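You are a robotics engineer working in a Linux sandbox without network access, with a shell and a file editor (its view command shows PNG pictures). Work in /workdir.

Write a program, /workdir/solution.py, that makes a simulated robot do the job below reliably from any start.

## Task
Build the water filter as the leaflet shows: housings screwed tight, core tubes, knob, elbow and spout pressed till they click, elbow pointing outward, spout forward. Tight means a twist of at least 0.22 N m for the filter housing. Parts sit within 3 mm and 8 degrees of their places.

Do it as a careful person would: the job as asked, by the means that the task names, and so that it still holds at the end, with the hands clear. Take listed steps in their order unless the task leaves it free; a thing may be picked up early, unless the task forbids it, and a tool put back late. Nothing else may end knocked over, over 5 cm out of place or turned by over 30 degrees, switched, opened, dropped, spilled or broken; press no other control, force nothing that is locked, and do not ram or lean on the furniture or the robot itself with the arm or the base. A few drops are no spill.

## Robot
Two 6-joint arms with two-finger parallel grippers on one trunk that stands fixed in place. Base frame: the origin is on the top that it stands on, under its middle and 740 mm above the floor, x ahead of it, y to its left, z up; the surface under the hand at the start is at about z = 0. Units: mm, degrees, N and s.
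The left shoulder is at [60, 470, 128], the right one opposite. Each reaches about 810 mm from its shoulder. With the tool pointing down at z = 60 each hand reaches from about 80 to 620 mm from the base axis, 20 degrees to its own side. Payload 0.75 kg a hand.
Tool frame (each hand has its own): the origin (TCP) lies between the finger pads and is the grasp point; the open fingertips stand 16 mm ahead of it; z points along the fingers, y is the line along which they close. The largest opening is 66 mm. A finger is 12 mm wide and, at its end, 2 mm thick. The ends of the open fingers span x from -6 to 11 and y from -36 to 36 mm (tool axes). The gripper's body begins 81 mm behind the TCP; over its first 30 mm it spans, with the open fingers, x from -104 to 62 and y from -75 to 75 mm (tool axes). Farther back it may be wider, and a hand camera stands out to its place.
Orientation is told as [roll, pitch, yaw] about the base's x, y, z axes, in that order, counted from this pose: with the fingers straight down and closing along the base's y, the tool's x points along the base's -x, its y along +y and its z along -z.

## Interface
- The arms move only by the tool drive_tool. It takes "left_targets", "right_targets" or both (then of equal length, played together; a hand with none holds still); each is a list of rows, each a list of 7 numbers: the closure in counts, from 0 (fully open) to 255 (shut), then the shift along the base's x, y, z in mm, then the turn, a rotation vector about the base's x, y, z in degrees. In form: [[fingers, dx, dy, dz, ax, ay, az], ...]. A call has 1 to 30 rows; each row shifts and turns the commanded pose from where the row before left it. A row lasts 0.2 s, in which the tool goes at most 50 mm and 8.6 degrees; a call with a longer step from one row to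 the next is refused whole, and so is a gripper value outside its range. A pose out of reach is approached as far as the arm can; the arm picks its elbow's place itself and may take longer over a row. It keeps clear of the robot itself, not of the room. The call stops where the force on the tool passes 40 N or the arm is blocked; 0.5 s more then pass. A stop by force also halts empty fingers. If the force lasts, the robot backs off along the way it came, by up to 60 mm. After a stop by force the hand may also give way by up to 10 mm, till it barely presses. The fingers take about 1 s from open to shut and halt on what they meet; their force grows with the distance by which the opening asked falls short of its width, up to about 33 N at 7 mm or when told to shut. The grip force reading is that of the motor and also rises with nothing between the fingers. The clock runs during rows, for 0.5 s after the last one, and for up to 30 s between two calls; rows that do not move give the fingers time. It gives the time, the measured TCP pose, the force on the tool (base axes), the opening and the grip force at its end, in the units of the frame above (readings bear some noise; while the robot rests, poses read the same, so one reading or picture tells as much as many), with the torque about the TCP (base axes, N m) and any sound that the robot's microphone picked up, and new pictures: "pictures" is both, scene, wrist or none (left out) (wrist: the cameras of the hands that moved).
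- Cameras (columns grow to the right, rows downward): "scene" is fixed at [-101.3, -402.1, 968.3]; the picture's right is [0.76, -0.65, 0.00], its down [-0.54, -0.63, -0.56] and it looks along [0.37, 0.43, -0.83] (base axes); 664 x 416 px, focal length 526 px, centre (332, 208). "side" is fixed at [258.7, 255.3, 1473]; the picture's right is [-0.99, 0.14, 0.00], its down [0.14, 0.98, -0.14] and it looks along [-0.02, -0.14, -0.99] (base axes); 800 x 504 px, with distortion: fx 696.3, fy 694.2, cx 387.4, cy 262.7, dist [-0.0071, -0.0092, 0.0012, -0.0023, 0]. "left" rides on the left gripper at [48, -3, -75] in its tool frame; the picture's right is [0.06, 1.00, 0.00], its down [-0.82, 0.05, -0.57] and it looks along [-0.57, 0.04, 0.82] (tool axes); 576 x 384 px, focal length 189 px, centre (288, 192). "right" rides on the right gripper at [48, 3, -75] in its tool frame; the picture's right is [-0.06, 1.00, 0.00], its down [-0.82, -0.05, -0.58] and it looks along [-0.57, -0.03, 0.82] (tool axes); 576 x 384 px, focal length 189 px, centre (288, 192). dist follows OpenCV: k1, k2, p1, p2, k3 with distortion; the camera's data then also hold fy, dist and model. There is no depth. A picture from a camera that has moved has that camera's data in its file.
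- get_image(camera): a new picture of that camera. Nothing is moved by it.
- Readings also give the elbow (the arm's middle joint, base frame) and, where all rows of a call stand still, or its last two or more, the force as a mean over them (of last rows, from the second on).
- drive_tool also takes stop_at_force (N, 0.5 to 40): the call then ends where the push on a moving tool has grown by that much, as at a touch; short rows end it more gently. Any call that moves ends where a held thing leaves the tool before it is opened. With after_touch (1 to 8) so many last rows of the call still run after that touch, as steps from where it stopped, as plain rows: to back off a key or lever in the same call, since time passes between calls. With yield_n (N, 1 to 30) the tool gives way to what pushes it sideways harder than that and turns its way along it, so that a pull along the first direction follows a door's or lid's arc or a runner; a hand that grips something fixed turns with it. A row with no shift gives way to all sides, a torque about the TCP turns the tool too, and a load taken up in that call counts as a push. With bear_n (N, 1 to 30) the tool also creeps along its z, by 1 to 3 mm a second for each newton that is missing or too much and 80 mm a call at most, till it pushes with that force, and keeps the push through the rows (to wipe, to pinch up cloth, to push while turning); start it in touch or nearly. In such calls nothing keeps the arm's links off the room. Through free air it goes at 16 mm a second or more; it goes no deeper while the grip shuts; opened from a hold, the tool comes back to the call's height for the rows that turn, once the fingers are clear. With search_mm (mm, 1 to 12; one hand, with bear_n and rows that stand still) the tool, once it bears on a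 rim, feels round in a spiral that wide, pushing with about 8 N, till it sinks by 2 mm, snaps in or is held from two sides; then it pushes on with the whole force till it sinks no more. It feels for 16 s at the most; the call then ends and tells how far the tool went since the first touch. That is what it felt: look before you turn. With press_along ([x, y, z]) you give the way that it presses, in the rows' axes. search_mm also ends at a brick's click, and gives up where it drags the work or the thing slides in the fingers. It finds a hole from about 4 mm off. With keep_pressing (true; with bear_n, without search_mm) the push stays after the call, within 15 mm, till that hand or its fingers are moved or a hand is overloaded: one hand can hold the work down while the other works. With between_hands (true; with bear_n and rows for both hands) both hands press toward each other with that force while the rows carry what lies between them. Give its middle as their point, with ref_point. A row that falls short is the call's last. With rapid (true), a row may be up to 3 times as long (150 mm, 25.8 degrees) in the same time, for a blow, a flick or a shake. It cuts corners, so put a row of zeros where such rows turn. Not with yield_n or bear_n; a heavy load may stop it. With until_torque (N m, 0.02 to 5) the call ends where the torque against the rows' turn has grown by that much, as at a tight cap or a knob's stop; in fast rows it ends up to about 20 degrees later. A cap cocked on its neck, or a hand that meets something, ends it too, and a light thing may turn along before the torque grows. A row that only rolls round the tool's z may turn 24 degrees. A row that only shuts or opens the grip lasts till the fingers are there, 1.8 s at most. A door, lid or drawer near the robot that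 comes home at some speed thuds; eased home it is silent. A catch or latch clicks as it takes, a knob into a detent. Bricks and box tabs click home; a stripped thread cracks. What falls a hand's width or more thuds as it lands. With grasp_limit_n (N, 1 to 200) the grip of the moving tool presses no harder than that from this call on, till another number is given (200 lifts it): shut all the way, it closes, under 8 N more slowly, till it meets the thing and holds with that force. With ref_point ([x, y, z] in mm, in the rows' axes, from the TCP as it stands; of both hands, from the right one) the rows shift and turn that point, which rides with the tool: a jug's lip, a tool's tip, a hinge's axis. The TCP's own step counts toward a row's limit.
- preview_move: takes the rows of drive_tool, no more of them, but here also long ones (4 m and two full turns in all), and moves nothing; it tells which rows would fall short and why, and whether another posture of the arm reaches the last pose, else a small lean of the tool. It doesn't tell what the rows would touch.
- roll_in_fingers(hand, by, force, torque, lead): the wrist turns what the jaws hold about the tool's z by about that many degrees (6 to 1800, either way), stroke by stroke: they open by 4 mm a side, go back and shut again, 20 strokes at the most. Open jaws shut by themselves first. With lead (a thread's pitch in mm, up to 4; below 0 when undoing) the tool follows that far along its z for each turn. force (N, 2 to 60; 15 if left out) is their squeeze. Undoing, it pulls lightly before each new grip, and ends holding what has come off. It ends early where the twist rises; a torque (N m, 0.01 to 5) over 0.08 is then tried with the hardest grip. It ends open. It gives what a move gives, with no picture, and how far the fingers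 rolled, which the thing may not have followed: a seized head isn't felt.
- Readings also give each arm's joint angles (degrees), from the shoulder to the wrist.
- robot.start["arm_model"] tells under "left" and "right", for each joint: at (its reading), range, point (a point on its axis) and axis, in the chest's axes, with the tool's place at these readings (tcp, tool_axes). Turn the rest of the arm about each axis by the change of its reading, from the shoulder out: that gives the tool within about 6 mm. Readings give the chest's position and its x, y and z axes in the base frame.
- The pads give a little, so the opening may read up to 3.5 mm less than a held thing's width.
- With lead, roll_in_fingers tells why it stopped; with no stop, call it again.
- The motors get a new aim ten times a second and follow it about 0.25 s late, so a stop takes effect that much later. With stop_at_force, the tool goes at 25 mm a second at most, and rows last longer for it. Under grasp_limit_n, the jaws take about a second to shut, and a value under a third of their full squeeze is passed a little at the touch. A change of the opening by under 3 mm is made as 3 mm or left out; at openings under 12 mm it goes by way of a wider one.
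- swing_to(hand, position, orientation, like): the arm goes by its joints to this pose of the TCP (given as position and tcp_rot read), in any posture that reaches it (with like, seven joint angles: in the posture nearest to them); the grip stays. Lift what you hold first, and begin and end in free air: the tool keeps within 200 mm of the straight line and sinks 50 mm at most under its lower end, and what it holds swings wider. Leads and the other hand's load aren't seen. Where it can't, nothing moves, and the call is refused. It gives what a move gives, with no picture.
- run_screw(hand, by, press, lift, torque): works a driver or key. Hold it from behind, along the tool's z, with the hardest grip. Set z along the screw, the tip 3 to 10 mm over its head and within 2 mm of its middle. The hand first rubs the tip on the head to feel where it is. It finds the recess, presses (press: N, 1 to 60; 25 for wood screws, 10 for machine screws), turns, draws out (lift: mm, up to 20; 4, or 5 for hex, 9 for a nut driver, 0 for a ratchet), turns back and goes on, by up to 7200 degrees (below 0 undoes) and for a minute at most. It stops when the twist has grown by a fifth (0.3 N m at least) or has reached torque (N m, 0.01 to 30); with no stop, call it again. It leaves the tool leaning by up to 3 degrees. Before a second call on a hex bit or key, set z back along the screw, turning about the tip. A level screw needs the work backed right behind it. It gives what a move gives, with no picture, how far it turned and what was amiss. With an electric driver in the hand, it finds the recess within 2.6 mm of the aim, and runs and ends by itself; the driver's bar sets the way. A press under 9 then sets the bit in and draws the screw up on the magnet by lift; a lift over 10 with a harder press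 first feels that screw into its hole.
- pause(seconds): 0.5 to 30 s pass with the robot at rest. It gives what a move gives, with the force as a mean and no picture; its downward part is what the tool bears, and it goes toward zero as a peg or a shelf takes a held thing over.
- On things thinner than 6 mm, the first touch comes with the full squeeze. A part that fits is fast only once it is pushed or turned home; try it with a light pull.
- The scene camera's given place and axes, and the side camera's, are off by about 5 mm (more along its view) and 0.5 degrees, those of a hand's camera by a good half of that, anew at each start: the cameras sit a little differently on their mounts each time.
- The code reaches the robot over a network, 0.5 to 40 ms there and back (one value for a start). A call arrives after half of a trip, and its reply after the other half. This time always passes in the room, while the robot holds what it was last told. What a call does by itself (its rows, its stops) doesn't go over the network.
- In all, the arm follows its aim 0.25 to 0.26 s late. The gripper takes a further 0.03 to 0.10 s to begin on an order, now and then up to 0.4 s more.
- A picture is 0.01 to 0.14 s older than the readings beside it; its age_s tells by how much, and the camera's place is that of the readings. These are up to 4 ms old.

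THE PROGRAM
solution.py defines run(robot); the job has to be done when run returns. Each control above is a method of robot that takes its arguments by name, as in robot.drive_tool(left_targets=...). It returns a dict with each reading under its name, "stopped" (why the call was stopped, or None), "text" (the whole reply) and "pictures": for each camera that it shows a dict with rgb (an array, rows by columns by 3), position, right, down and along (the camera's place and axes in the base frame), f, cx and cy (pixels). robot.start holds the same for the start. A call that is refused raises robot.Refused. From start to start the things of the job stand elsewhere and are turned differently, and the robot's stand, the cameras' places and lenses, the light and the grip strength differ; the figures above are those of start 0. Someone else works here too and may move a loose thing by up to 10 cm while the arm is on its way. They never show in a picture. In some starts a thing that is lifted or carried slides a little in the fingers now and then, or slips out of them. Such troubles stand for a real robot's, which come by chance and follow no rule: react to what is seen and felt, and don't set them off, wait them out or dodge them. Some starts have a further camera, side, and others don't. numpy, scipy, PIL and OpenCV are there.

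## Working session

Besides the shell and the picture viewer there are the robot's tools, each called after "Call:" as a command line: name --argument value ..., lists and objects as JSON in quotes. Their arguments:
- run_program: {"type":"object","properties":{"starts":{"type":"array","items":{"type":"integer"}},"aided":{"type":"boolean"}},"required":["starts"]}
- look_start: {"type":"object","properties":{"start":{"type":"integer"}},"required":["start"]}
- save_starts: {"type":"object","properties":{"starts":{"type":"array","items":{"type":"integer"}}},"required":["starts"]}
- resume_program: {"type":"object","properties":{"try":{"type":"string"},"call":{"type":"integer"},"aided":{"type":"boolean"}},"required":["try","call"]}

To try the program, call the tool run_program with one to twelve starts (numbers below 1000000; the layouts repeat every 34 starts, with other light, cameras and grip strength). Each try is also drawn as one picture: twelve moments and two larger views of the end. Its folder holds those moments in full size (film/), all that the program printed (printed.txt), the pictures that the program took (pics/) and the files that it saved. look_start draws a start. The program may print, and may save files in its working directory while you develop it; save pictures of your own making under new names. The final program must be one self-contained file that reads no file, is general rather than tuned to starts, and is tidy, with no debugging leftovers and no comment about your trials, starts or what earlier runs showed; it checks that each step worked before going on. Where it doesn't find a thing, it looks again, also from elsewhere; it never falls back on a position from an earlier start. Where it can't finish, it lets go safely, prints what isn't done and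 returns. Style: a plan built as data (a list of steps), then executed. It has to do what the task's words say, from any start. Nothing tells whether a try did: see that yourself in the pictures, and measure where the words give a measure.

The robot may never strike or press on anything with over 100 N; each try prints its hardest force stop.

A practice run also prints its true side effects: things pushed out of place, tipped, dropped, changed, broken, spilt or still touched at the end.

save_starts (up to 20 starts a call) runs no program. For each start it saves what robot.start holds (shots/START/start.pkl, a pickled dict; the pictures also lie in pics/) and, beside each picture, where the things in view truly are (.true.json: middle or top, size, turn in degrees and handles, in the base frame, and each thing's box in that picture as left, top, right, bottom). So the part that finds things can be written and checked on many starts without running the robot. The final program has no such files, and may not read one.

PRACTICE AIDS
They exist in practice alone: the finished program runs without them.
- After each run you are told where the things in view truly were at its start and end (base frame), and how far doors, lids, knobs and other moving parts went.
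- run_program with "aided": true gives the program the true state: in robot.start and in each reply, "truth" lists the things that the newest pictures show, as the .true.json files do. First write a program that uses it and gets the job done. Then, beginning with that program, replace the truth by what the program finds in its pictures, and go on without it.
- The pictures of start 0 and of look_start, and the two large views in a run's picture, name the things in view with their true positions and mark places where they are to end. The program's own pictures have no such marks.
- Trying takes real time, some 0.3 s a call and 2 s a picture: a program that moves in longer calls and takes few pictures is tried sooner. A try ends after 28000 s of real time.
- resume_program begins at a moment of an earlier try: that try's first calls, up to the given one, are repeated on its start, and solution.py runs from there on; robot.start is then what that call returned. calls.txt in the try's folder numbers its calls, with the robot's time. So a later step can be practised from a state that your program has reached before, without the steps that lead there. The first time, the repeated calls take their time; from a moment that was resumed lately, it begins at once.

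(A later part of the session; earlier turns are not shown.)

```bash
cd /workdir && cat src/arm.py src/steps.py
```

```text
# ---------------------------------------------------------------- the arms

PAD_X, FINGERTIP, FULL_OPENING, TOUCH, MOST_DRIFT = 3.0, 16.0, 66.0, 6.0, 2.6
STIFFNESS = np.array([90.0, 165.0, 180.0, 22.0, 55.0, 12.0])
JITTER = np.array([0.08, 0.1, 0.1, 0.12, 0.12, 0.12])
LOWEST, HIGHEST = np.array([-170, -98, 24, -110, 12, -166]), np.array([170, 66, 170, 110, 121, 166])


class Interrupted(Exception):
    """The robot ended a move early."""


def hand_spheres(opening):
    """Spheres (x, y, z, radius) in the tool frame that cover the fingers and then the hand."""
    finger = []
    for z in (15.0, 10.0, 3.0, -6.0, -18.0, -33.0, -50.0, -68.0):
        back = min(FINGERTIP - z, 66) / 66
        radius = 1.0 + 4.0 * back
        for x in np.linspace(-0.5 - 21 * back, 7.4 + 12 * back, 3):
            finger += [(x, opening / 2 + y, z, radius) for y in (radius + 5 * back ** 2, 1 + 25 * back)]
    finger = np.array(finger)
    bar = [(x, y, -92, 23) for x in (-8, 8) for y in (-60, -40, -20, 0, 20, 40, 60)]
    rest = [(54, 0, -83, 25), (-92, 0, -120, 36), (-55, 0, -125, 22), (0, 0, -130, 42), (0, 0, -165, 42), (0, 0, -200, 45)]
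    return np.vstack([finger, finger * (1, -1, 1, 1), bar, rest])


def reading(reply, hand):
    return pose(Rotation.from_euler("xyz", reply[hand + "_tcp_rot"], degrees=True).as_matrix() @ TOOL_DOWN,
                reply[hand + "_position"])


class Arm:
    """Moves one soft arm to true poses: it allows for the joints' offsets, sag and friction, and learns the latter."""

    def __init__(self, robot, hand):
        self.robot, self.hand, self.reply = robot, hand, robot.start
        self.kin = Kinematics(robot.start, hand)
        self.side = np.sign(self.kin.shoulder[1])
        self.offset, self.learnt = np.zeros(6), {1: np.zeros(6), -1: np.zeros(6)}
        self.aim = reading(robot.start, hand)
        self.mount = inv(self.aim) @ camera_pose(robot.start["pictures"][hand])
        self.closure, self.heard, self.shunned = 0.0, "", []
        self.part, self.grip, self.pinch, self.carried, self.sureness = None, None, None, None, 0.0

    @property
    def q(self):
        return self.kin.inverse(reading(self.reply, self.hand)) + self.offset

    @property
    def T(self):
        return self.kin.forward(self.q)

    @property
    def width(self):
        return self.reply[self.hand + "_width"]

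    def within(self, q, slack=0.0):
        """The nearest joint pose that is inside the ranges."""
        return np.clip(q, LOWEST + self.offset - slack, HIGHEST + self.offset + slack)

    def allows(self, q, slack=0.0):
        return np.all(q == self.within(q, slack), axis=-1)

    def body(self):
        """The moving links, as they stand."""
        q = self.q
        T, points, _ = self.kin.chain(q)
        knee = self.kin.shoulder + turn(EZ, q[0]) @ turn(EY, q[1]) @ EZ * 300
        solids = [rod(points[0], knee, 25, BLACK), rod(knee, points[2], 42, BLACK), rod(points[2], points[3], 34, BLACK),
                  Tube(44, -235, -111, BLACK, 0, T), Box((-30, -80, -111), (64, 80, -50), BLACK, T),
                  Box((-125, -28, -150), (-30, 28, -88), BLACK, T), Box((-14, -50, -50), (18, 50, 18), BLACK, T)]
        return Body(self.hand + " arm", solids, np.eye(4))

    def lag(self, q, way):
        """How far each joint's command has to lead to move it that way (+1 or -1), or to hold it (0)."""
        lever = self.kin.upper * np.sin(np.radians(q[1] + self.kin.crank)) + self.kin.fore * np.sin(np.radians(q[1] + q[2]))
        up = np.array([0.11, 0.6 - 0.0018 * lever, 0.1, 0.21, 0.17, 0.18]) + self.learnt[1]
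        down = np.array([-0.11, -0.45 - 0.0041 * lever, -0.75, -0.21, -0.3, -0.18]) + self.learnt[-1]
        return (up + down) / 2 + way * (up - down) / 2

    def lead(self):
        """How far each joint's command is ahead of the joint."""
        return self.kin.inverse(self.aim) + self.offset - self.q

    def learn(self, way, before):
        """Correct the friction bands from where a free move came to rest."""
        q, lag = self.q, self.lead()
        moved = way * (q - before) > 0.15
        beyond = np.maximum(lag - self.lag(q, 1), 0) + np.minimum(lag - self.lag(q, -1), 0)
        error = np.clip(np.where(moved, lag - self.lag(q, way), beyond), -1.5, 1.5)
        gain = np.where(np.abs(error) > 0.4, 0.7, 0.35)
        for edge in (1, -1):
            share = np.where(np.where(moved, way, np.sign(beyond)) == edge, 1.0, 0.4)
            self.learnt[edge] = np.clip(self.learnt[edge] + error * gain * share, -1.2, 1.2)

    def note(self, reply):
        self.reply = reply
        self.heard += "".join(line for line in reply["text"].split("\n") if line.startswith("heard"))
        told = [l for l in reply["text"].split("\n") if not l.startswith(("left", "right", "chest", "t:", "stops so", "picture"))]  # dbg
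        if told: trace("TOLD", *told)  # dbg
        if "commanded pose is now the measured one" in reply["text"]:
            self.aim = reading(reply, self.hand)
        return reply

    def drive(self, rows, **options):
        reply = self.robot.drive_tool(**{self.hand + "_targets": rows}, **options)
        for row in rows:
            self.aim = nudged(self.aim, np.array(row[1:]))
        return self.note(reply)

    def play(self, commands, picture=False, still=0):
        """Send joint commands as rows, and then some rows that stand still."""
        rows, aim = [], self.aim
        for q in commands:
            T = self.kin.forward(self.within(q, 4) - self.offset)
            step, aim = difference(T, aim), T
            count = int(max(np.linalg.norm(step[:3]) / 48, np.linalg.norm(step[3:]) / 8.4)) + 1
            rows += [[self.closure, *(step / count).tolist()]] * count
        rows += [[self.closure] + [0.0] * 6] * still
        for first in range(0, len(rows), 30):
            some = rows[first:first + 30]
            shown = "wrist" if picture and first + 30 >= len(rows) else "none"
            reply = self.drive(some, pictures=shown)
            if reply["stopped"]:
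                raise Interrupted(reply["stopped"])
            if "out of reach" in reply["text"]:
                self.aim = self.kin.forward(self.q - self.offset + self.lag(self.q, 0))
                raise Interrupted("a pose was out of reach")

    def reaches(self, path):
        """Whether the robot would let the arm pass through some joint poses."""
        poses = [self.aim] + [self.kin.forward(q - self.offset) for q in path[::-len(path) // 30][::-1]]
        rows = [[self.closure, *difference(B, A).tolist()] for A, B in zip(poses, poses[1:])]
        return "fall short" not in self.robot.preview_move(**{self.hand + "_targets": rows})["text"]

    def swing(self, T):
        """Go by the joints to a pose as it is read."""
        angles = Rotation.from_matrix(T[:3, :3] @ TOOL_DOWN).as_euler("xyz", degrees=True)
        reply = self.robot.swing_to(hand=self.hand, position=T[:3, 3].tolist(), orientation=angles.tolist(),
                                    like=self.reply[self.hand + "_joint angles"])
        self.aim = T
        self.note(reply)

    def resync(self):
        """Command the present aim outright, since rows only add to it and their sum drifts."""
        before = self.T  # dbg
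        with suppress(self.robot.Refused):
            self.swing(self.aim)
        trace("resync", self.hand, difference(self.T, before)[:3], self.learnt[1], self.learnt[-1])  # dbg

    def follow(self, path, picture=False, free=True, start=None):
        """Pass through joint poses, taking up each joint's friction before it has to move or turn back."""
        commands, way = [], np.zeros(6)
        last = turned_at = self.q if start is None else start
        for index, q in enumerate(path):
            change = q - last
            ahead = path[min(index + 2, len(path) - 1)] - last
            new = np.where(np.abs(change) > 0.08, np.sign(change), np.where(np.abs(ahead) > 0.12, np.sign(ahead), way))
            if index == 0 or new[1] != way[1]:
                commands.append(last + self.lag(last, new))
            turned_at = np.where(new != way, last, turned_at)
            commands.append(q + self.lag(q, new))
            last, way = q, new
        self.play(commands, picture, still=int(picture))
        if free and np.abs(self.lead() - self.lag(self.q, way)).max() > MOST_DRIFT:
            trace("DRIFT", self.lead() - self.lag(self.q, way))  # dbg
            self.resync()
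            self.play([], picture, still=1)
        elif free:
            self.learn(way, turned_at)

    def line(self, goal, step=20.0, start=None):
        """Joint poses along the straight way to a tool pose."""
        T = self.T if start is None else start
        change = difference(goal, T)
        count = int(max(np.linalg.norm(change[:3]) / step, np.linalg.norm(change[3:]) / 7)) + 1
        return [self.kin.inverse(nudged(T, change * k / count)) for k in range(1, count + 1)]

    def nudge(self, goal, point, tolerance, free=True):
        """One small step toward a tool pose, with the joints that bring a point of the tool there most surely."""
        q, T = self.q, self.T
        J = np.radians(self.kin.jacobian(q))
        J = np.vstack([J[:3] + np.cross(J[3:].T, T[:3, :3] @ point).T, np.degrees(J[3:])]) / tolerance[:, None]
        wanted, options = difference(goal, T, point) / tolerance, []
        for chosen in itertools.product((0, 1), repeat=6):
            A = J * chosen
            change = np.linalg.solve(A.T @ A + 0.05 * np.eye(6), A.T @ wanted)
            options.append((np.sum((A @ change - wanted) ** 2) + 0.6 * np.sum((A * JITTER) ** 2) + 1e3 * (not any(chosen)), change))
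        change = min(options, key=lambda option: option[0])[1]
        way = np.sign(change) * (np.abs(change) > 1e-6)
        self.play([q + self.lag(q, way), q + change + self.lag(q, way)])
        if free:
            self.learn(way, q)

    def settle(self, goal, point=(0, 0, 0), across=0.6, height=1.5, lean=0.8, tries=5):
        """Nudge until a point of the tool is where the goal has it. Returns the distance that is left."""
        tolerance = np.array([across, across, height, lean, lean, 2 * lean])
        for attempt in itertools.count():
            error = difference(goal, self.T, point)
            trace("settle", attempt, error)  # dbg
            scaled, distance = error / tolerance / (1 + 0.15 * attempt), np.linalg.norm(error[:3])
            if attempt >= tries + 2 * (distance > 4) or max(np.hypot(*scaled[:2]), np.abs(scaled[2:]).max()) < 1:
                return distance
            self.nudge(goal, point, tolerance)

    def sink(self, goal, point):
        """Go down toward a tool pose in small steps, each from where the last one ended, so that no force builds up.
        Returns how far above the goal a point of the tool has come to rest."""
        above, stalls, lead = difference(self.T, goal, point)[2], 0, 0.0
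        while above > 0.8 and stalls < (2 if self.reply[self.hand + "_contact_force"][2] > TOUCH else 5):
            self.nudge(at(0, 0, max(above - 3, -0.3) - lead) @ goal, point, np.array([0.6, 0.6, 0.8, 0.8, 0.8, 1.6]), free=False)
            before, above = above, difference(self.T, goal, point)[2]
            stalls = stalls + 1 if before - above < 0.6 else 0
            lead = lead + 1.5 if stalls else max(lead - (before - above), 0)
            trace("sink", difference(self.T, goal, point), self.reply[self.hand + "_contact_force"])  # dbg
        return above

    def push(self, goal, force, point=(0, 0, 0), rows=4):
        """Lean toward a tool pose and beyond it, so that a point of the tool would press there with a force (N, base axes)."""
        start, q = self.q, self.kin.inverse(goal)
        torque = self.kin.jacobian(q).T @ np.r_[force, np.cross(goal[:3, :3] @ point, force)] / 1000
        change = q + np.degrees(torque / STIFFNESS) - start
        lead = self.lag(q, np.clip(change / 0.3, -1, 1))
        now = self.lead() - lead
        done = np.clip(now @ change / max(change @ change, 1e-6), 0, 1)
        self.play([start + lead + change * share for share in np.linspace(done, 1, rows + 1)], still=1)

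    def relax(self):
        """Let the arm rest where it is, pressing on nothing."""
        with suppress(Interrupted):
            self.play([self.q + self.lag(self.q, 0)])

    def open_to(self, opening):
        """Set the opening for the rows to come."""
        self.closure = float(np.clip(255 * (1 - opening / FULL_OPENING), 0, 255))

    def fingers(self, opening, picture=False):
        self.open_to(opening)
        self.play([], picture, still=2)

    def rub(self, point, reach):
        """Zigzag a point of the tool over a patch with the waist and the wrist, while it goes on pressing."""
        q, middle = self.q, self.kin.inverse(self.aim) + self.offset
        J = np.radians(self.kin.jacobian(q))
        levers = np.linalg.norm((J[:3] + np.cross(J[3:].T, self.T[:3, :3] @ point).T)[:2], axis=0)
        middle[0] = q[0] + self.lag(q, 0)[0]
        commands = np.tile(middle, (int(11 * reach) + 2, 1))
        commands[:-2, 0] += np.linspace(-1, 1, len(commands) - 2) * (reach / levers[0] + 0.15)
        commands[:-2, 4] += np.resize([1, 1, 0, -1, -1, 0], len(commands) - 2) * (reach / max(levers[4], 2) + 0.24 + 0.08 * levers[4])
        self.play(commands)

    def roll(self, degrees, pace, **options):
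        """Turn the tool about its own z by so many degrees a row. Returns whether a torque stopped it."""
        count = int(np.ceil(abs(degrees) / pace))
        row = [self.closure, 0.0, 0.0, 0.0, *(self.aim[:3, 2] * degrees / count).tolist()]
        return bool(self.drive([row] * count, **options)["stopped"])

    def twist(self):
        """The torque with which the tool turns something about its z."""
        return -float(np.dot(self.reply[self.hand + "_wrist_torque"], self.T[:3, 2]))


# ---------------------------------------------------------------- the plan

CARTRIDGES = {"sediment": "white cartridge", "carbon": "black cartridge", "mineral": "green cartridge"}

PLAN = [
    *[Step(f"{name} seal ring", "ring", boss, BOSS_TOP, 43.5, BASE_TOP) for name, boss in BOSSES.items()],
    *[Step(f"{name} core tube", "tube", boss, BOSS_TOP, 31, BASE_TOP, "click") for name, boss in BOSSES.items()],
    *[Step(f"{name} cartridge", CARTRIDGES[name], boss, TUBE_TOP, BOSS_TOP, BOSS_TOP) for name, boss in BOSSES.items()],
    *[Step(f"{name} top disc", "disc", boss, TUBE_TOP, 115, 115) for name, boss in BOSSES.items()],
    *[Step(f"{name} housing", "housing", boss, BOSS_TOP, 41.2, 33.5, "screw", over=TUBE_TOP) for name, boss in BOSSES.items()],
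    Step("inlet strainer", "strainer", INLET, PORT_TOP, 51.5, BASE_TOP),
    Step("check valve", "valve", OUTLET, PORT_TOP, 51.5, BASE_TOP),
    Step("knob", "knob", PIN, PIN_TOP, 32.5, BASE_TOP, "click"),
    Step("elbow", "elbow", INLET, PORT_TOP, 51.5, 49.5, "click", pointing=180.0),
    Step("spout", "spout", OUTLET, PORT_TOP, 51.5, 49.5, "click", pointing=-90.0),
]


def run(robot):
    job, to_do = Job(robot), list(PLAN)
    try:
        views = job.survey()
        job.find_furniture(views)
        job.find_parts(views, [step.kind for step in PLAN])
        while to_do:
            if job.skipping(to_do): continue  # dbg
            job.perform(to_do[0])
            to_do.pop(0)
    except (Failure, Interrupted, robot.Refused) as trouble:
        print(f"Stopped: {trouble}. Not done: {', '.join(step.what for step in to_do)}.")
    finally:
        job.leave()
```

```bash
cd /workdir && cat src/parts.py src/find.py
```

```text
# ---------------------------------------------------------------- the filter's parts

WHITE, GREY, BLACK, CHROME = (1.44, 1.4, 1.36), (0.84, 0.84, 0.87), (0.3, 0.3, 0.32), (0.7, 0.7, 0.72)
BLUE, GREEN, RED, YELLOW = (0.32, 0.55, 1.05), (0.45, 0.9, 0.57), (1.15, 0.39, 0.36), (1.3, 1.02, 0.34)
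ORANGE, WOOD, GLASS = (1.28, 0.58, 0.32), (1.05, 0.8, 0.55), (0.7, 0.81, 0.88)

BASE_TOP, BOSS_TOP, PORT_TOP, PIN_TOP, TUBE_TOP = 29.0, 44.9, 58.0, 39.5, 137.0
BOSSES = {"sediment": (-85.0, 18.3), "carbon": (0.0, 18.3), "mineral": (85.0, 18.3)}
INLET, OUTLET, PIN = (-142.8, 18.3), (142.8, 18.3), (-142.6, -37.7)
RACK_TOP, RACK_PEG = 8.0, (45.0, 105.0)
RACK_RINGS = [(-42.4, y, 16.0) for y in (-95.0, 0.0, 95.0)]
RACK_TUBES = [(45.0, y, RACK_TOP) for y in (-110.0, -55.0, 0.0)]
RACK_PLACES = {"ring": RACK_RINGS, "tube": RACK_TUBES, "spout": [(*RACK_PEG, RACK_TOP)]}


def is_shiny(solid):
    return np.array_equal(solid.colour, CHROME)


def base_solids():
    solids = [Box((-163.6, -61.4, 3), (163.6, 61.4, BASE_TOP), WHITE)]
    for x, y in BOSSES.values():
        solids += [Tube(23.25, BASE_TOP, BOSS_TOP, WHITE, 19.45, at(x, y), inside=(0.5,) * 3, side=(1.8, 1.75, 1.7)),
                   Tube(11.1, BASE_TOP, BOSS_TOP, GREY, 5.3, at(x, y), side=(0.45,) * 3),
                   Tube(19.45, BASE_TOP, BASE_TOP + 0.2, BLACK, 0, at(x, y), edges=False)]
    for x, y in (INLET, OUTLET):
        solids += [Tube(13.3, BASE_TOP, PORT_TOP, GREY, 8.4, at(x, y)),
                   Tube(8.4, BASE_TOP, BASE_TOP + 0.2, BLACK, 0, at(x, y), edges=False)]
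    for x, colour in ((0.0, BLACK), (85.0, GREEN)):
        solids.append(Box((x - 31.8, -49.6, BASE_TOP), (x + 31.8, -27.8, BASE_TOP + 0.1), colour))
    return solids + [Tube(3, BASE_TOP, PIN_TOP, GREY, 0, at(*PIN), edges=False)]


def rack_solids():
    solids = [Box((-80.3, -139.8, 0), (80.3, 139.8, RACK_TOP), WOOD),
              Tube(12.7, RACK_TOP, 17, WOOD, 0, at(*RACK_PEG))]
    for x, y, z in RACK_RINGS:
        solids += [Box((x - 33, y + d - 3, RACK_TOP), (x + 33, y + d + 3, z), WOOD) for d in (-12, 12)]
    return solids + [Tube(11.8, RACK_TOP, 26, WOOD, 6.4, at(x, y)) for x, y, _ in RACK_TUBES]


def leaflet_solids():
    return [Box((0, -215, -4), (305, 215, 0), WHITE, pose(turn(EY, -58), (0, 0, 5))),
            Box((10, -215, 0), (170, 215, 4), WHITE, edges=False)]


def behind_leaflet(T):
    """The room under a leaflet that stands at a pose, and the wall that it stands before."""
    return [Body("leaflet's back", [Box((0, -215, -150), (305, 215, 0), WHITE, leaflet_solids()[0].frame)], T),
            Body("wall", [Box((215, -900, 0), (400, 900, 900), WHITE)], at(*T[:2, 3]))]


def cartridge_solids(colour):
    return [Tube(18.3, 0, 70, colour, 5.8)] + [Tube(18.5, z, z + 3.5, GREY, 18.3) for z in (2.5, 64)]


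def spout_solids():
    bends = [(0, 0, 18), (0, 0, 96), (3, 0, 106.5), (10.5, 0, 114), (21, 0, 117), (32, 0, 117), (42, 0, 113), (46, 0, 103), (46, 0, 96)]
    return [Tube(17.5, 0, 18, CHROME)] + [rod(a, b, 4.5, CHROME) for a, b in zip(bends, bends[1:])]


def lying(length, radius):
    return pose(turn(EY, 90), (-length / 2, 0, radius))


def upturned(length):
    return pose(turn(EX, 180), (0, 0, length))


def spout_lying(side):
    return pose(turn(EY, 97) @ turn(EZ, 90 * side), (-55, 0, 18.5))


@dataclass
class Grip:
    """A pinch across a part's axis. Tilts are those of the fingers from that axis; depth is how far the tips overlap."""
    height: float
    width: float
    depth: float
    tilts: tuple
    cost: float = 0.0
    aside: float = 0.0
    lying: bool = False


@dataclass
class Kind:
    """A sort of part: its shape about its own z, how it may rest on a top, how it is held, and where fingertips press it.
    A tall one's turn does not show from close by. Guards are room that the hand leaves free, lest it turn the part.
    A part with a lid at some height looks much the same end for end."""
    name: str
    solids: list
    rests: list
    grips: list
    thumb: Grip = None
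    round: bool = True
    stands: bool = True
    tall: bool = False
    lid: float = 0.0
    guards: list = field(default_factory=list)
    grasps: object = field(default=None, repr=False)


UPRIGHT, THUMB_GAP = np.eye(4), 4.0
STEEP, ACROSS = (0, 10, -10, 20, -20, 30, -30, 40, -40, 50, -50), (30, -30, 45, -45, 60, -60, 75, -75, 90, -90)


def across(height, width, depth, cost, tilts=ACROSS):
    return Grip(height, width, depth, tilts, cost, lying=True)


def thumb(height, opening, tilts=STEEP[:7]):
    return Grip(height + THUMB_GAP, opening, 0, tilts)


KINDS = {kind.name: kind for kind in [
    Kind("ring", [Tube(29, 0, 5, ORANGE, 23.8)], [UPRIGHT],
         [Grip(3.7, 6, 2, STEEP[:7], aside=aside) for aside in (26.4, -26.4)], thumb(5, 52, STEEP[:5])),
    Kind("tube", [Tube(4.9, 0, 108, GREY)], [lying(108, 5)],
         [Grip(66, 10, 16, (0, 10, 20, 30)), across(70, 10, 3, 3)], thumb(108, 0), stands=False),
    *[Kind(name + " cartridge", cartridge_solids(colour), [UPRIGHT, lying(70, 18.5)],
           [Grip(55, 37, 14, STEEP), across(45, 37, 10, 3)], thumb(70, 24))
      for name, colour in (("white", WHITE), ("black", BLACK), ("green", GREEN))],
    Kind("disc", [Tube(21, 0, 3.6, BLUE, 5.4), Tube(11, 3.6, 16, BLUE, 5.4)], [UPRIGHT],
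         [Grip(11, 22, 5, STEEP), Grip(12, 22, 4, STEEP, 0.5)], thumb(3.6, 30)),
    Kind("housing", [Tube(28.5, 0, 15, WHITE, 24), Tube(26, 15, 106.5, GLASS), Tube(28.2, 106.5, 114.5, WHITE)],
         [lying(114.5, 28.5), UPRIGHT],
         [Grip(110, 57, 14, (0, 10, -10, 20, 30)), Grip(110, 57, 14, (-20, -30), 1.5),
          across(72, 56, 12, 1), across(92, 56, 12, 1), across(52, 56, 12, 3, ACROSS[4:]), across(32, 56, 12, 5, ACROSS[4:]),
          across(42, 56, 12, 8, (120, -120, 135, -135))], lid=114.5),
    *[Kind(name, [Tube(radius, 0, 16, colour, creases=False)], [UPRIGHT, lying(16, 8)],
           [Grip(12.5, 16, 4, STEEP), across(12.5, 16, 3, 3)], thumb(16, 0, STEEP[:3]))
      for name, radius, colour in (("strainer", 7.5, YELLOW), ("valve", 7.85, RED))],
    Kind("knob", [Tube(12.95, 0, 15.4, BLACK, creases=False)], [UPRIGHT],
         [Grip(9.5, 26, 6, STEEP), Grip(11, 26, 4.5, STEEP, 0.5)], thumb(15.4, 0)),
    Kind("elbow", [Tube(17.7, 0, 12.1, WHITE), Tube(11, 12.1, 25.2, WHITE), rod((0, 0, 19.6), (33.8, 0, 19.6), 3.8, WHITE)],
         [UPRIGHT], [Grip(8, 35, 5, STEEP), Grip(9, 35, 3.5, STEEP, 0.5)], thumb(25.2, 0), round=False),
    Kind("spout", spout_solids(), [spout_lying(1), spout_lying(-1), UPRIGHT],
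         [Grip(11, 34, 6, (30, 40, 50)), Grip(33, 9.5, 8, (30, 40, 50), 2.5), Grip(85, 9.5, 16, STEEP[:9], 6),
          *[across(height, 9.5, 8, 2, (45, 60, 75, 90)) for height in (40, 55, 70)],
          *[across(height, 9.5, 8, 5, (-75, -90)) for height in (45, 65)]],
         thumb(18, 22, (30, 40)), round=False, tall=True, guards=[rod((44, y, 92), (44, y, 112), 17, CHROME) for y in (-12, 12)]),
]}


class Part(Body):
    def __init__(self, kind, T=None):
        super().__init__(kind.name, kind.solids, T)
        self.kind, self.seat = kind, None


# ---------------------------------------------------------------- finding things

TABLE_AREA = ((-30.0, -470.0), (720.0, 660.0))
ALL_TURNS, HEIGHTS = range(0, 360, 12), (6.0, 16.0, 29.0, 48.0, 70.0, 116.0)


def tinged(colours):
    """Colours with their hue stressed over their brightness."""
    return 2.2 * colours - 1.2 * colours.mean(-1, keepdims=True)


class Overhead:
    """Plan views of an area, made from several views; at each height the things that end there show sharply."""

    def __init__(self, views, area=TABLE_AREA, step=2.5):
        self.views, self.step, self.layers, self.known = views, step, {}, []
        self.x, self.y = np.meshgrid(*(np.arange(a, b, step) for a, b in zip(*area)), indexing="ij")

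    def layer(self, z):
        """Colour and smoothness of the plane at a height, and where it is seen at all."""
        if z not in self.layers:
            points = np.stack([self.x, self.y, z + 0 * self.x], -1).astype(np.float32)
            values, coarseness = [], []
            for view in self.views:
                local = (points - view.eye.astype(np.float32)) @ view.T[:3, :3].astype(np.float32)
                pixels = view.pixels(local)
                grain = np.einsum("ijk,ijk->ij", local, local) / view.f / max(view.eye[2] - z, 1)
                values.append(cv2.remap(view.textured(), pixels.astype(np.float32), None, cv2.INTER_LINEAR))
                coarseness.append(np.where(view.sees(pixels) & (local[..., 2] > 20) & (grain < 6), grain, np.inf))
            best = np.argsort(coarseness, axis=0)[:5]
            seen = np.isfinite(np.take_along_axis(np.array(coarseness), best, 0))
            ranked = np.sort(np.where(seen[..., None], np.take_along_axis(np.array(values), best[..., None], 0), np.inf), axis=0)
            count = seen.sum(0)[None, ..., None]
            middle = (np.take_along_axis(ranked, np.maximum(count - 1, 0) // 2, 0) + np.take_along_axis(ranked, count // 2, 0))[0] / 2
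            self.layers[z] = np.where(count[0] > 0, middle, 1).astype(np.float32), count[0, ..., 0] > 0
        return self.layers[z]

    def under(self, body, margin):
        """Where a body stands, or within a margin of it."""
        covered = np.zeros(self.x.shape, np.uint8)
        for solid in body.solids:
            corners = apply(body.T @ solid.frame, solid.outline(np.zeros(3), 6.0)[0])
            if corners[:, 2].min() < 60:
                cells = np.rint((corners[:, :2] - (self.x[0, 0], self.y[0, 0])) / self.step).astype(np.int32)
                cv2.fillConvexPoly(covered, cv2.convexHull(cells[:, ::-1].copy()), 1)
        size = 2 * int(margin / self.step) + 1
        return cv2.dilate(covered, cv2.getStructuringElement(cv2.MORPH_ELLIPSE, (size, size))) > 0

    def explain(self, bodies):
        """From now on, take what looks like these bodies in their places for bare table."""
        self.known += [(self.under(body, 6), body.name) for body in bodies]

    def surroundings(self):
        """All wide areas that look unlike the table and are not yet explained."""
        colours = self.unexplained(HEIGHTS[0])[..., :3]
        grey = np.maximum(colours.mean(-1), 0.05)
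        odd = ((grey < 0.62) | (np.ptp(colours, axis=-1) > 0.22 * grey)).astype(np.uint8)
        disc = cv2.getStructuringElement(cv2.MORPH_ELLIPSE, (int(75 / self.step) | 1,) * 2)
        return cv2.morphologyEx(cv2.blur(255 * odd, (int(30 / self.step),) * 2) // 150, cv2.MORPH_OPEN, disc)

    def explain_surroundings(self):
        """From now on, pass over the surroundings."""
        disc = cv2.getStructuringElement(cv2.MORPH_ELLIPSE, (int(36 / self.step) | 1,) * 2)
        self.known.append((cv2.dilate(self.surroundings(), disc) > 0, "surroundings"))

    def unexplained(self, z):
        image = self.layer(z)[0].copy()
        hue = image[..., :3] / np.maximum(image[..., :3].mean(-1, keepdims=True), 0.05)
        for covered, name in self.known:
            if name == "rack":
                covered = covered & (np.linalg.norm(hue - np.divide(WOOD, np.mean(WOOD)), axis=-1) < 0.27)
            elif name == "base":
                covered = covered & (np.ptp(hue, axis=-1) < 0.6)
            image[covered] = 1
        return image


class Surroundings:
    """What lies round the work, such as trays and bins: a low obstacle of unknown shape."""

    middle, reach, height = np.zeros(3), 2000.0, 45.0

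    def __init__(self, overhead):
        self.corner, self.step = np.array([overhead.x[0, 0], overhead.y[0, 0]]), overhead.step
        self.distance = cv2.distanceTransform(1 - overhead.surroundings(), cv2.DIST_L2, 3) * overhead.step

    def gap(self, points, within=None):
        cells = np.clip(np.rint((points[:, :2] - self.corner) / self.step).astype(int), 0, np.array(self.distance.shape) - 1)
        return np.hypot(self.distance[cells[:, 0], cells[:, 1]], np.maximum(points[:, 2] - self.height, 0))


def overlap(part, other):
    """Whether two parts would take up much the same room."""
    return np.mean(other.gap(apply(part.T, part_spheres(part)[:, :3])) < 1.5) > 0.2 or (
        part.kind is other.kind and np.linalg.norm(part.middle - other.middle) < 0.6 * part.reach)


def stencil(body, step):
    """A body's plan view with a margin of table: colours, weights, and the usual height of what shows."""
    half = int((np.hypot(*body.middle[:2]) + body.reach + 12) / step)
    x, y = np.meshgrid(*[(np.arange(-2 * half - 1, 2 * half + 1) + 0.5) * step / 2] * 2, indexing="ij")
    rays = np.c_[x.ravel(), y.ravel(), np.full(x.size, -5000.0)]
    depth, colours, who = cast([body], np.array([0, 0, 5000.0]), rays / np.linalg.norm(rays, axis=1, keepdims=True))
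    size = (2 * half + 1,) * 2
    covered = (who == 0).reshape(x.shape).astype(np.float32)
    shade = 1 - 0.5 * (1 - covered) * cv2.GaussianBlur(covered, (0, 0), 10 / step)
    colours = cv2.GaussianBlur(colours.reshape(*x.shape, 3).astype(np.float32) * shade[..., None], (0, 0), 3 / step)
    inside = cv2.resize(covered, size, interpolation=cv2.INTER_AREA)
    weights = cv2.dilate(inside, cv2.getStructuringElement(cv2.MORPH_ELLIPSE, (11, 11) if is_shiny(body.solids[0]) else (7, 7)))
    return cv2.resize(colours, size, interpolation=cv2.INTER_AREA), weights / weights.sum(), np.percentile(5000 - depth[who == 0], 60)


def candidates(overhead, body, turns, count):
    """The likeliest poses of a body that rests on a top as its own pose says, each with its likeness."""
    colours, weights, height = stencil(body, overhead.step)
    half, image = len(weights) // 2, overhead.unexplained(min(HEIGHTS, key=lambda z: abs(z - height)))
    if is_shiny(body.solids[0]):
        image, colours = image[..., 3:], np.maximum(4 * cv2.GaussianBlur(colours, (0, 0), 1.4)[..., :1] - 3, 0.7)
    else:
        image, colours = tinged(image[..., :3]), tinged(colours)
    usual = np.tensordot(weights, colours, 2)
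    energy = np.sum(weights[..., None] * (colours - usual) ** 2)
    powers = np.dstack([image, np.sum(image ** 2, axis=-1)])
    best, yaws = np.full(overhead.x.shape, -np.inf), np.zeros(overhead.x.shape)
    for yaw in turns:
        turning = cv2.getRotationMatrix2D((half, half), yaw, 1)
        pattern = cv2.warpAffine(np.dstack([weights[..., None] * (colours - usual), weights]), turning, weights.shape)
        means = cv2.filter2D(powers, -1, pattern[..., -1] / pattern[..., -1].sum())
        shared = sum(cv2.filter2D(image[..., c], -1, pattern[..., c]) for c in range(len(usual)))
        scatter = means[..., -1] + np.sum(0.3 * (means[..., :-1] - usual) ** 2 - means[..., :-1] ** 2, axis=-1)
        likeness = 2 * shared / (energy + scatter)
        yaws[likeness > best], best = yaw, np.maximum(best, likeness)
    found = []
    for _ in range(count):
        k = np.unravel_index(best.argmax(), best.shape)
        found.append((best[k], at(overhead.x[k], overhead.y[k]) @ spun(yaws[k]) @ body.T))
        best[np.hypot(overhead.x - overhead.x[k], overhead.y - overhead.y[k]) < max(0.5 * body.reach, 12)] = -np.inf
    return found


def sweep(views, body, others, poses):
    """Of many poses near the body's own, the one whose edges the views bear out best."""
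    sets = [Edges(view.blurred(1.2), body, others, 4, stride=1.5) for view in views]
    support = [sum(len(edges) * edges.support(some) for edges in sets) for some in np.array_split(poses, len(poses) // 1000 + 1)]
    return poses[np.concatenate(support).argmax()]


def spread(T, xs, ys, yaws=(0,)):
    """A pose shifted over a grid, and turned about its own upright."""
    turned = [pose(turn(EZ, yaw) @ T[:3, :3], T[:3, 3]) for yaw in yaws]
    shifts = np.zeros((len(xs) * len(ys), 1, 4, 4))
    shifts[:, 0, :2, 3] = list(itertools.product(xs, ys))
    return (shifts + turned).reshape(-1, 4, 4)


def nearest_views(views, body, count):
    """The views that show a body largest."""
    middle, ranked = body.middle, []
    around = middle + 0.6 * body.reach * np.vstack([np.zeros(3), np.eye(3), -np.eye(3)])
    for view in views:
        share = np.mean(view.sees(view.project(around)))
        if share > 0.5 and (middle - view.eye) @ view.T[:3, 2] > 20:
            ranked.append((np.linalg.norm(middle - view.eye) / view.f / share ** 2, len(ranked), view))
    return [view for _, _, view in sorted(ranked)[:count]]


def hue_miss(views, body, others):
    """How far the hue that the views show on a body is from its own."""
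    misses = []
    for view in views:
        middle = body.middle
        steps = np.linspace(-1, 1, 15) * view.f * body.reach / np.linalg.norm(middle - view.eye)
        pixels = view.project(middle) + np.array(list(itertools.product(steps, steps)))
        pixels = pixels[view.sees(pixels)]
        _, expected, who = cast([body, *others], view.eye, view.rays(pixels))
        seen, expected = view.colours(pixels[who == 0]) + 0.15, expected[who == 0] + 0.15
        misses += list(np.linalg.norm(seen / seen.mean(1, keepdims=True) - expected / expected.mean(1, keepdims=True), axis=1))
    return np.median(misses) if misses else 1.0


def stands_open(view, part):
    """Whether a view from above shows glass within the rim of a standing housing, where its lid should be."""
    tints = []
    for radii in ((5, 10, 15), (26,)):
        points = np.vstack([radius * TURNS[:, :3, 0] + part.kind.lid * EZ for radius in radii])
        pixels = view.project(apply(part.T, points))
        red, green, blue = view.colours(pixels[view.sees(pixels)]).T
        if len(red) < len(points) / 2:
            return False
        tints.append(np.median(3 * (blue - red) / (red + green + blue + 0.1)))
    return tints[0] > tints[1] + 0.07


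def examine(views, body, others, prior=(4, 4, 0.7, 0.3, 0.3, 6), widths=(4, 2.5, 2), hue=0.25):
    """Fit a guessed pose to the views that show it best. Returns how well they bear it out (0 to 1), and the pose."""
    views = nearest_views(views, body, 4) if len(views) > 1 else views
    T, agreed, count = fit(views, body, others, prior, widths=widths, slack=1.3)
    return agreed / (count + 12) * np.clip(2 - hue_miss(views, body.moved(T), others) / hue, 0, 1), T
```

```bash
cd /workdir && cat src/place.py
```

```text
# ---------------------------------------------------------------- the work place

BASE_LOOKS = [(0, 40, 210, 0), (50, 90, 180, 15), (90, 10, 210, -10), (0, -20, 230, -15),
              (-50, 100, 180, 20), (-90, 10, 210, -10), (0, 160, 180, 30)]
TABLE_LOOKS = [((300, 430), -80, 0, 240, -8), ((400, 290), -50, 20, 230, 0), ((130, 220), 0, 0, 230, -8), ((420, 130), 30, 20, 230, 0)]
SEARCH_ORDER = ("ring", "tube", "housing", "green cartridge", "black cartridge", "white cartridge",
                "disc", "valve", "strainer", "knob", "elbow", "spout")
OUTER_LOOK = ((300, 600), 60, 20, 230, 0)
SIGHT = turn(EY, -10) @ EZ


class Failure(Exception):
    """A step did not work out."""


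class Workplace:
    """What is known of the table and of the cameras that look at it."""

    def __init__(self, robot):
        self.robot = robot
        self.arms = [Arm(robot, hand) for hand in HANDS]
        self.fixtures = robot_fixtures(self.arms)
        self.base, self.rack = Body("base", base_solids()), Body("rack", rack_solids())
        self.leaflet = Body("leaflet", leaflet_solids())
        self.parts, self.surroundings = [], []
        self.white, self.chance = {}, np.random.default_rng(0)

    def things(self, without=()):
        """All that stands on the table."""
        known = [self.base, self.rack, self.leaflet, *self.parts]
        held = [arm.part for arm in self.arms]
        return [body for body in known if body.T is not None and body not in without and body not in held]

    def standing(self, without=()):
        """All that a hand has to keep clear of, but for the other arm."""
        return self.things(without) + self.fixtures + self.surroundings

    def obstacles(self, arm):
        return self.standing() + [other.body() for other in self.arms if other is not arm]

    def parking(self, arm):
        return hand_pose((290, arm.kin.shoulder[1] + 30 * arm.side, 290))

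    def busy(self):
        """The arms that are not parked."""
        return [arm for arm in self.arms if arm.part or np.linalg.norm(arm.T[:3, 3] - self.parking(arm)[:3, 3]) > 40]

    def park(self, arms):
        for arm in self.busy():
            if arm in arms:
                arm.follow(route(arm, self.parking(arm), self.obstacles(arm)))

    def nearest_arm(self, point):
        """The arm that gets most easily to a point."""
        return min(self.arms, key=lambda arm: abs(np.linalg.norm(point[:2] - arm.kin.shoulder[:2]) - 330))

    def go(self, arm, goal, picture=False):
        """Move an arm through free air, with the other one out of its way."""
        self.park([other for other in self.arms if other is not arm])
        arm.follow(route(arm, goal, self.obstacles(arm)), picture)

    def view(self, camera, reply):
        """A picture with its true camera pose. The robot is blanked out, unless a held part may be in front of it."""
        arm = next((arm for arm in self.arms if arm.hand == camera), None)
        view = View(reply["pictures"][camera], arm and arm.T @ arm.mount, self.white.get(camera, (100, 100, 100)))
        if not (arm and arm.part):
            hide_bodies(view, self.fixtures + [other.body() for other in self.arms if other is not arm])
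        if arm:
            hide_fingers(view, arm.T, arm.width)
            view.arm, view.readings = arm, arm.q - arm.offset
        return view

    def look_at(self, arm, point, bearing, back, height, tilt):
        """A hand camera's view of a point, from a bearing that is counted from the way the arm reaches there."""
        shoulder = arm.kin.shoulder[:2]
        facing = (turn(EZ, heading(point - shoulder) + bearing * arm.side) @ EX)[:2]
        place = np.clip(point - back * facing, (120, -600), (450, 600))
        for radius in sorted(range(200, 520, 20), key=lambda r: abs(r - np.linalg.norm(place - shoulder))):
            p = shoulder + radius * unit(place - shoulder)
            goal = hand_pose((*p, height), heading(place + 120 * facing - p), tilt)
            q = arm.kin.inverse(goal)
            if (arm.allows(q) and q[2] > 35 and self_clearance(arm, goal[None], q[None])[0] > 15
                    and clearances(self.fixtures, goal[None], hand_spheres(FULL_OPENING), arm).min() > 20):
                arm.open_to(0 if arm.part else FULL_OPENING)
                self.go(arm, goal, picture=True)
                return [self.view(arm.hand, arm.reply)]
        return []

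    def close_looks(self, point, distance, count):
        """Some views of a point, each from a new side, with the fingers out of the line of sight."""
        turned = np.array([hand_pose((0, 0, 0), facing, tilt) for facing in range(0, 360, 20) for tilt in (-30, -15, 0, 12, 24, 36)])
        goals, sights = at(*point) @ turned @ at(*-distance * SIGHT - self.arms[0].mount[:3, 3]), turned[:, :3, :3] @ SIGHT
        costs = np.array([np.where(clearances(self.standing(), goals, hand_spheres(FULL_OPENING), arm).min(1) > 15,
                                   pose_costs(arm, goals, FULL_OPENING, 0, self.standing()), np.inf) for arm in self.arms])
        for _ in range(count if np.isfinite(costs.min()) else 0):
            side, best = np.unravel_index(costs.argmin(), costs.shape)
            arm = self.arms[side]
            arm.open_to(FULL_OPENING)
            self.go(arm, goals[best], picture=True)
            yield self.view(arm.hand, arm.reply)
            costs += 6 * np.exp(18 * (sights @ sights[best] - 1)) + 2 * np.maximum(goals[:, :3, 1] @ goals[best, :3, 1], 0) ** 4
            costs[1 - side] += 2

    def fixed_views(self):
        views = []
        for camera in ("scene", "side"):
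            if camera in self.robot.start["pictures"]:
                view = self.view(camera, self.robot.get_image(camera=camera))
                view.balance(table_colour([view]))
                views.append(view)
        return views

    def survey(self):
        for arm in self.arms:
            arm.swing(self.parking(arm))
        fixed = self.fixed_views()
        likeness, self.base.T = candidates(Overhead(fixed, step=5), self.base.moved(np.eye(4)), range(0, 360, 5), 1)[0]
        trace("base", likeness, self.base.T[:3, 3], heading(self.base.T[:3, 0]))  # dbg
        views, of_base = list(fixed), []
        for arm in self.arms:
            own = []
            for point, *look in [OUTER_LOOK] * int(arm.side > 0) + TABLE_LOOKS:
                own += self.look_at(arm, np.array(point) * (1, arm.side), *look)
            for look in BASE_LOOKS:
                of_base += self.look_at(arm, self.base.T[:2, 3], *look)
            own += [view for view in of_base if view.arm is arm]
            self.white[arm.hand] = table_colour(own)
            for view in own:
                view.balance(self.white[arm.hand])
            arm.mount = fit_mount(own, arm.mount, arm.width)
            views += own
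        sightings = []
        for view in of_base:
            arm = view.arm
            view.T = arm.kin.forward(view.readings + arm.offset) @ arm.mount
            T, agreed, count = locate(view, self.base, [], 30 if sum(s[0] is arm for s in sightings) < 3 else 12)
            trace("sighting", arm.hand, int(agreed), count, difference(T, self.base.T))  # dbg
            if count > 100 and agreed > 0.62 * count:
                sightings.append((arm, view.readings, inv(view.T) @ T))
                self.base.T = calibrate(self.arms, self.base, sightings)
        for view in views[len(fixed):]:
            view.T = view.arm.kin.forward(view.readings + view.arm.offset) @ view.arm.mount
        for view in fixed:
            T = fit([view], self.base, [], (5, 5, 8, 0.5, 0.5, 0.5), widths=(7, 5, 3, 2, 1.5),
                    place=lambda x: view.T @ inv(nudged(view.T, x)) @ self.base.T)[0]
            view.T = self.base.T @ inv(T) @ view.T
        return views

    def find_furniture(self, views):
        """Find the rack and the leaflet."""
        overhead = Overhead(views, step=5)
        overhead.explain([self.base])
        guesses = candidates(overhead, self.rack.moved(np.eye(4)), range(0, 180, 5), 2)
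        tried = [examine(views, self.rack.moved(T @ spun(half)), [self.base], (8, 8, 0.5, 0.2, 0.2, 3), (7, 4, 2.5, 2))
                 for _, T in guesses for half in (0, 180)]
        score, self.rack.T = max(tried, key=lambda found: found[0])
        guess = self.leaflet.moved(at(545, 80))
        poses = spread(guess.T, range(-90, 91, 6), range(-300, 301, 8), range(-10, 11, 5))
        guess.T = sweep(views[:2] + nearest_views(views[2:], guess, 3), guess, [], poses)
        self.leaflet.T = examine(views, guess, [], (8, 8, 0.5, 0.2, 0.5, 3))[1]
        trace("rack", score, self.rack.T[:3, 3], heading(self.rack.T[:3, 0]), "leaflet", self.leaflet.T[:3, 3])  # dbg

    def move(self, body, T):
        """Note a new pose of the base or the rack, and of the parts that it bears."""
        for part in self.parts:
            borne = body.solids[0].gap(apply(inv(body.T), [(*part.middle[:2], 4)]))[0] < 0
            if part.seat is not None and body is self.base:
                part.T = T @ part.seat
            elif borne and part in self.things():
                part.T = T @ inv(body.T) @ part.T
        body.T = T

    def find_again(self, arm, body):
        """Look for the base or the rack round the place where it stood."""
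        views = [view for look in BASE_LOOKS[:3] for view in self.look_at(arm, body.T[:2, 3], *look[:2], 240, look[3])]
        shifts, seated = np.arange(-112, 113, 4.0), [part for part in self.parts if part.seat is not None and body is self.base]
        guess = sweep(views[:2], body, seated, spread(body.T, shifts, shifts, np.arange(-30, 31, 2.0)))
        seated = [part.moved(guess @ part.seat) for part in seated]
        score, T = examine(views, body.moved(guess), seated, (5, 5, 0.5, 0.2, 0.2, 3), (7, 4, 2.5, 2))
        trace("again", body.name, score, difference(T, body.T))  # dbg
        if score > 0.35:
            self.move(body, at(*T[:2, 3]) @ spun(heading(T[:3, 0])))

    def level(self, point):
        """Height of the top that lies under a point."""
        for body, top in ((self.base, BASE_TOP), (self.rack, RACK_TOP)):
            if body.solids[0].gap(apply(inv(body.T), [(point[0], point[1], top - 3)]))[0] < 0:
                return top
        return 0.0

    def remote(self, point):
        """Whether a point is out of the arms' reach, or among the things round the work."""
        far = min(np.linalg.norm(point - arm.kin.shoulder) for arm in self.arms) > 640
        return far or self.surroundings[0].gap(point[None] * (1, 1, 0))[0] < 1

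    def racked(self, kind):
        """Where the rack holds parts of a kind."""
        return [self.rack.T @ at(*place) for place in RACK_PLACES.get(kind.name, [])]

    def resting(self, overhead, kind, rest, count):
        """Where parts of a kind seem to rest in some way, each with its likeness."""
        upright = abs(rest[2, 2]) > 0.9
        turns = [0] if upright and (kind.round or kind.tall) else ALL_TURNS
        part = Body(kind.name, kind.solids[:1] if upright and kind.tall else kind.solids, rest)
        return [(likeness, at(0, 0, self.level(apply(T, part.centre))) @ T)
                for likeness, T in candidates(overhead, part, turns, count) if likeness > 0.25]

    def bends(self, views, kind, T, others, reach=0.0):
        """For turns all round, how well some views bear out the bend of a spout that stands within reach of T, and its pose."""
        bend, others = Body(kind.name, kind.solids[2:]), others + [Body(kind.name, kind.solids[:2], T)]
        guesses, shifts = [T @ spun(yaw) for yaw in range(0, 360, 10)], np.arange(-reach, reach + 0.1, 1.5)
        if reach:
            guesses = [sweep(views, bend.moved(guess), others, spread(guess, shifts, shifts, (-3, 0, 3))) for guess in guesses]
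        return [examine(views, bend.moved(guess), others, (2, 2, 0.5, 0.2, 0.2, 6)) for guess in guesses]

    def weigh_standing(self, views, kind, guess):
        """How well some views bear out a standing spout, by its stem and then by its bend, and its pose."""
        stem, shifts = Body(kind.name, kind.solids[:2], guess), np.arange(-6, 6.1, 1.5)
        near = nearest_views(views, stem, 4)
        if near:
            stem.T = sweep(near, stem, self.things(), spread(guess, shifts, shifts))
        score, T = examine(near, stem, self.things(), (4, 4, 0.7, 0.3, 0.3, 0.02))
        if score < 0.4:
            return score / 2, T
        above, turned = max(self.bends(views, kind, T, self.things()), key=lambda option: option[0])
        return (score + above) / 2, at(*T[:2, 3], guess[2, 3]) @ spun(heading(turned[:3, 0]))

    def weigh(self, views, kind, likeness, guess):
        """How well some views bear out a guessed part, and its refined pose."""
        if is_shiny(kind.solids[0]):
            if guess[2, 2] > 0.9:
                score, T = self.weigh_standing(views, kind, guess)
            else:
                score, T = examine(views, Part(kind, guess), self.things(), (6, 6, 0.7, 0.5, 0.5, 8))
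            return score + 0.8 * np.clip(likeness - 0.55, -0.1, 0.15), T
        tried = [examine(views, Part(kind, guess), self.things())]
        if not kind.round and 0.18 < tried[0][0] < 0.6:
            tried += [examine(views, Part(kind, guess @ spun(yaw)), self.things()) for yaw in range(30, 360, 30)]
        if kind.lid and tried[0][0] > 0.18:
            shifts = (0, -7, 7) if abs(guess[2, 2]) < 0.9 else (0,)
            guesses = [tried[0][1] @ end @ at(0, 0, shift) for end in (UPRIGHT, upturned(kind.lid)) for shift in shifts]
            tried += [examine(views, Part(kind, other), self.things()) for other in guesses[1:]]
        return max(tried, key=lambda option: option[0])

    def leaning(self, views, kind, flat):
        """The same for a part that may lean on something, from its pose as if it did not."""
        part, tried = Part(kind, flat), []
        for way, lean in itertools.product(TURNS[::3, :3, 0], (15, 35)):
            guess = nudged(flat, np.r_[0, 0, 0, lean * way], part.centre)
            guess = at(0, 0, lowest(part, flat) - lowest(part, guess)) @ guess
            tried.append(examine(views, part.moved(guess), self.things(), (5, 5, 3, 8, 8, 6), (6, 4, 2.5, 2)))
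        score, T = max(tried, key=lambda option: option[0])
        trace("leaning", score, T[:3, 2:].T.ravel())  # dbg
        return score - 0.1, at(0, 0, max(-lowest(part, T), 0)) @ T

    def best_apart(self, kind, tried, least):
        """The best of some scored poses, as parts that are not in each other's way or in that of known ones."""
        found = []
        for score, T in sorted(tried, key=lambda option: -option[0]):
            part = Part(kind, T)
            rivals = [other for other in self.parts if other in self.things()] + [other for _, other in found]
            if score > least and not any(overlap(part, rival) for rival in rivals):
                found.append((score, part))
        return found

    def discover(self, overhead, kind, wanted, least=0.38, fallen=False):
        """Add up to so many parts of a kind, from those that the views show and that are not yet known."""
        tried = []

        def sure():
            return len(self.best_apart(kind, tried, 0.62)) >= wanted

        for rest in [None] + kind.rests:
            guesses = [(0.55, T) for T in self.racked(kind)] if rest is None else self.resting(overhead, kind, rest, wanted + 8)
            for likeness, guess in guesses:
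                if not sure():
                    score, T = self.weigh(overhead.views, kind, likeness, guess)
                    tried.append((score * (1.35 if rest is None and kind.round else 0.6 if self.remote(Part(kind, T).middle) else 1), T))
            if sure():
                break
        for score, part in self.best_apart(kind, tried, 0.15)[:2] if fallen else ():
            tried += [self.leaning(overhead.views, kind, part.T)] if score < 0.72 and not (kind.tall and part.T[2, 2] > 0.9) else []
        found = self.best_apart(kind, tried, least)
        trace("discover", kind.name, [(round(float(a), 2), *p.middle.round().astype(int).tolist()) for a, p in found[:5]], np.sort([a for a, _ in tried])[::-1][:8])  # dbg
        parts = [part for _, part in found[:wanted]]
        self.parts += parts
        overhead.explain(parts)
        return parts

    def find_parts(self, views, needed):
        overhead = Overhead(views)
        overhead.explain(self.things() + self.fixtures)
        self.surroundings = [Surroundings(overhead), *behind_leaflet(self.leaflet.T)]
        overhead.explain_surroundings()
        for name in SEARCH_ORDER:
            if is_shiny(KINDS[name].solids[0]):
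                self.follow_up(overhead, KINDS[name])
            else:
                self.discover(overhead, KINDS[name], needed.count(name))

    def see_turn(self, part):
        """The pose of the standing spout, with the turn that its bend shows from above; None if that does not show."""
        views = []
        for view in self.close_looks(apply(part.T, (15, 0, 115)), 175, 3):
            views.append(view)
            keep("turn", self, view.arm, part=self.parts.index(part))  # dbg
            tried = self.bends(views, part.kind, part.T, self.things([part]), 6.0)
            score, T = max(tried, key=lambda option: option[0])
            rival = max(other for other, U in tried if angle(U[:3, 0], T[:3, 0]) > 30)
            trace("see_turn", score, rival, wrap(heading(T[:3, 0]) - heading(part.T[:3, 0])), difference(T, part.T, (20, 0, 110))[:3])  # dbg
            if score > (max(0.35, rival + 0.05) if angle(T[:3, 0], part.T[:3, 0]) < 30 else max(0.42, rival + 0.14)):
                return at(*part.T[:3, 3]) @ spun(heading(T[:3, 0]))
        return None

    def search_near(self, kind, point):
        """Look for a part within about a hand's length of a point."""
        views = []
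        for view in self.close_looks(point[:2], 270, 5):
            views.append(view)
            keep("near", self, view.arm, kind=kind.name, point=point)  # dbg
            if len(views) > 1:
                overhead = Overhead(views, (point[:2] - 200, point[:2] + 200))
                overhead.explain(self.things() + self.fixtures)
                for part in self.discover(overhead, kind, 1, 0.55 if len(views) < 4 else 0.42, fallen=True):
                    return part
        return None

    def follow_up(self, overhead, kind):
        """Look closely at the places where distant views show even faint signs of a part, and round its place in the rack."""
        guesses = self.discover(overhead, kind, 3, 0.2)
        self.parts = [part for part in self.parts if part not in guesses]
        points = [guess.middle for guess in guesses] + [T[:3, 3] for T in self.racked(kind)[-1:]]
        return next(filter(None, (self.search_near(kind, point) for point in points)), None)

    def search_table(self, kind):
        """Look for a part all over the table."""
        views = []
        for arm in self.arms:
            for point, *look in [OUTER_LOOK] * int(arm.side > 0) + TABLE_LOOKS:
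                views += self.look_at(arm, np.array(point) * (1, arm.side) + self.chance.uniform(-40, 40, 2), *look)
            views += self.look_at(arm, self.base.T[:2, 3], *BASE_LOOKS[0])
        self.park(self.arms)
        overhead = Overhead(self.fixed_views() + views)
        overhead.explain(self.things() + self.fixtures)
        overhead.explain_surroundings()
        return self.follow_up(overhead, kind)
```

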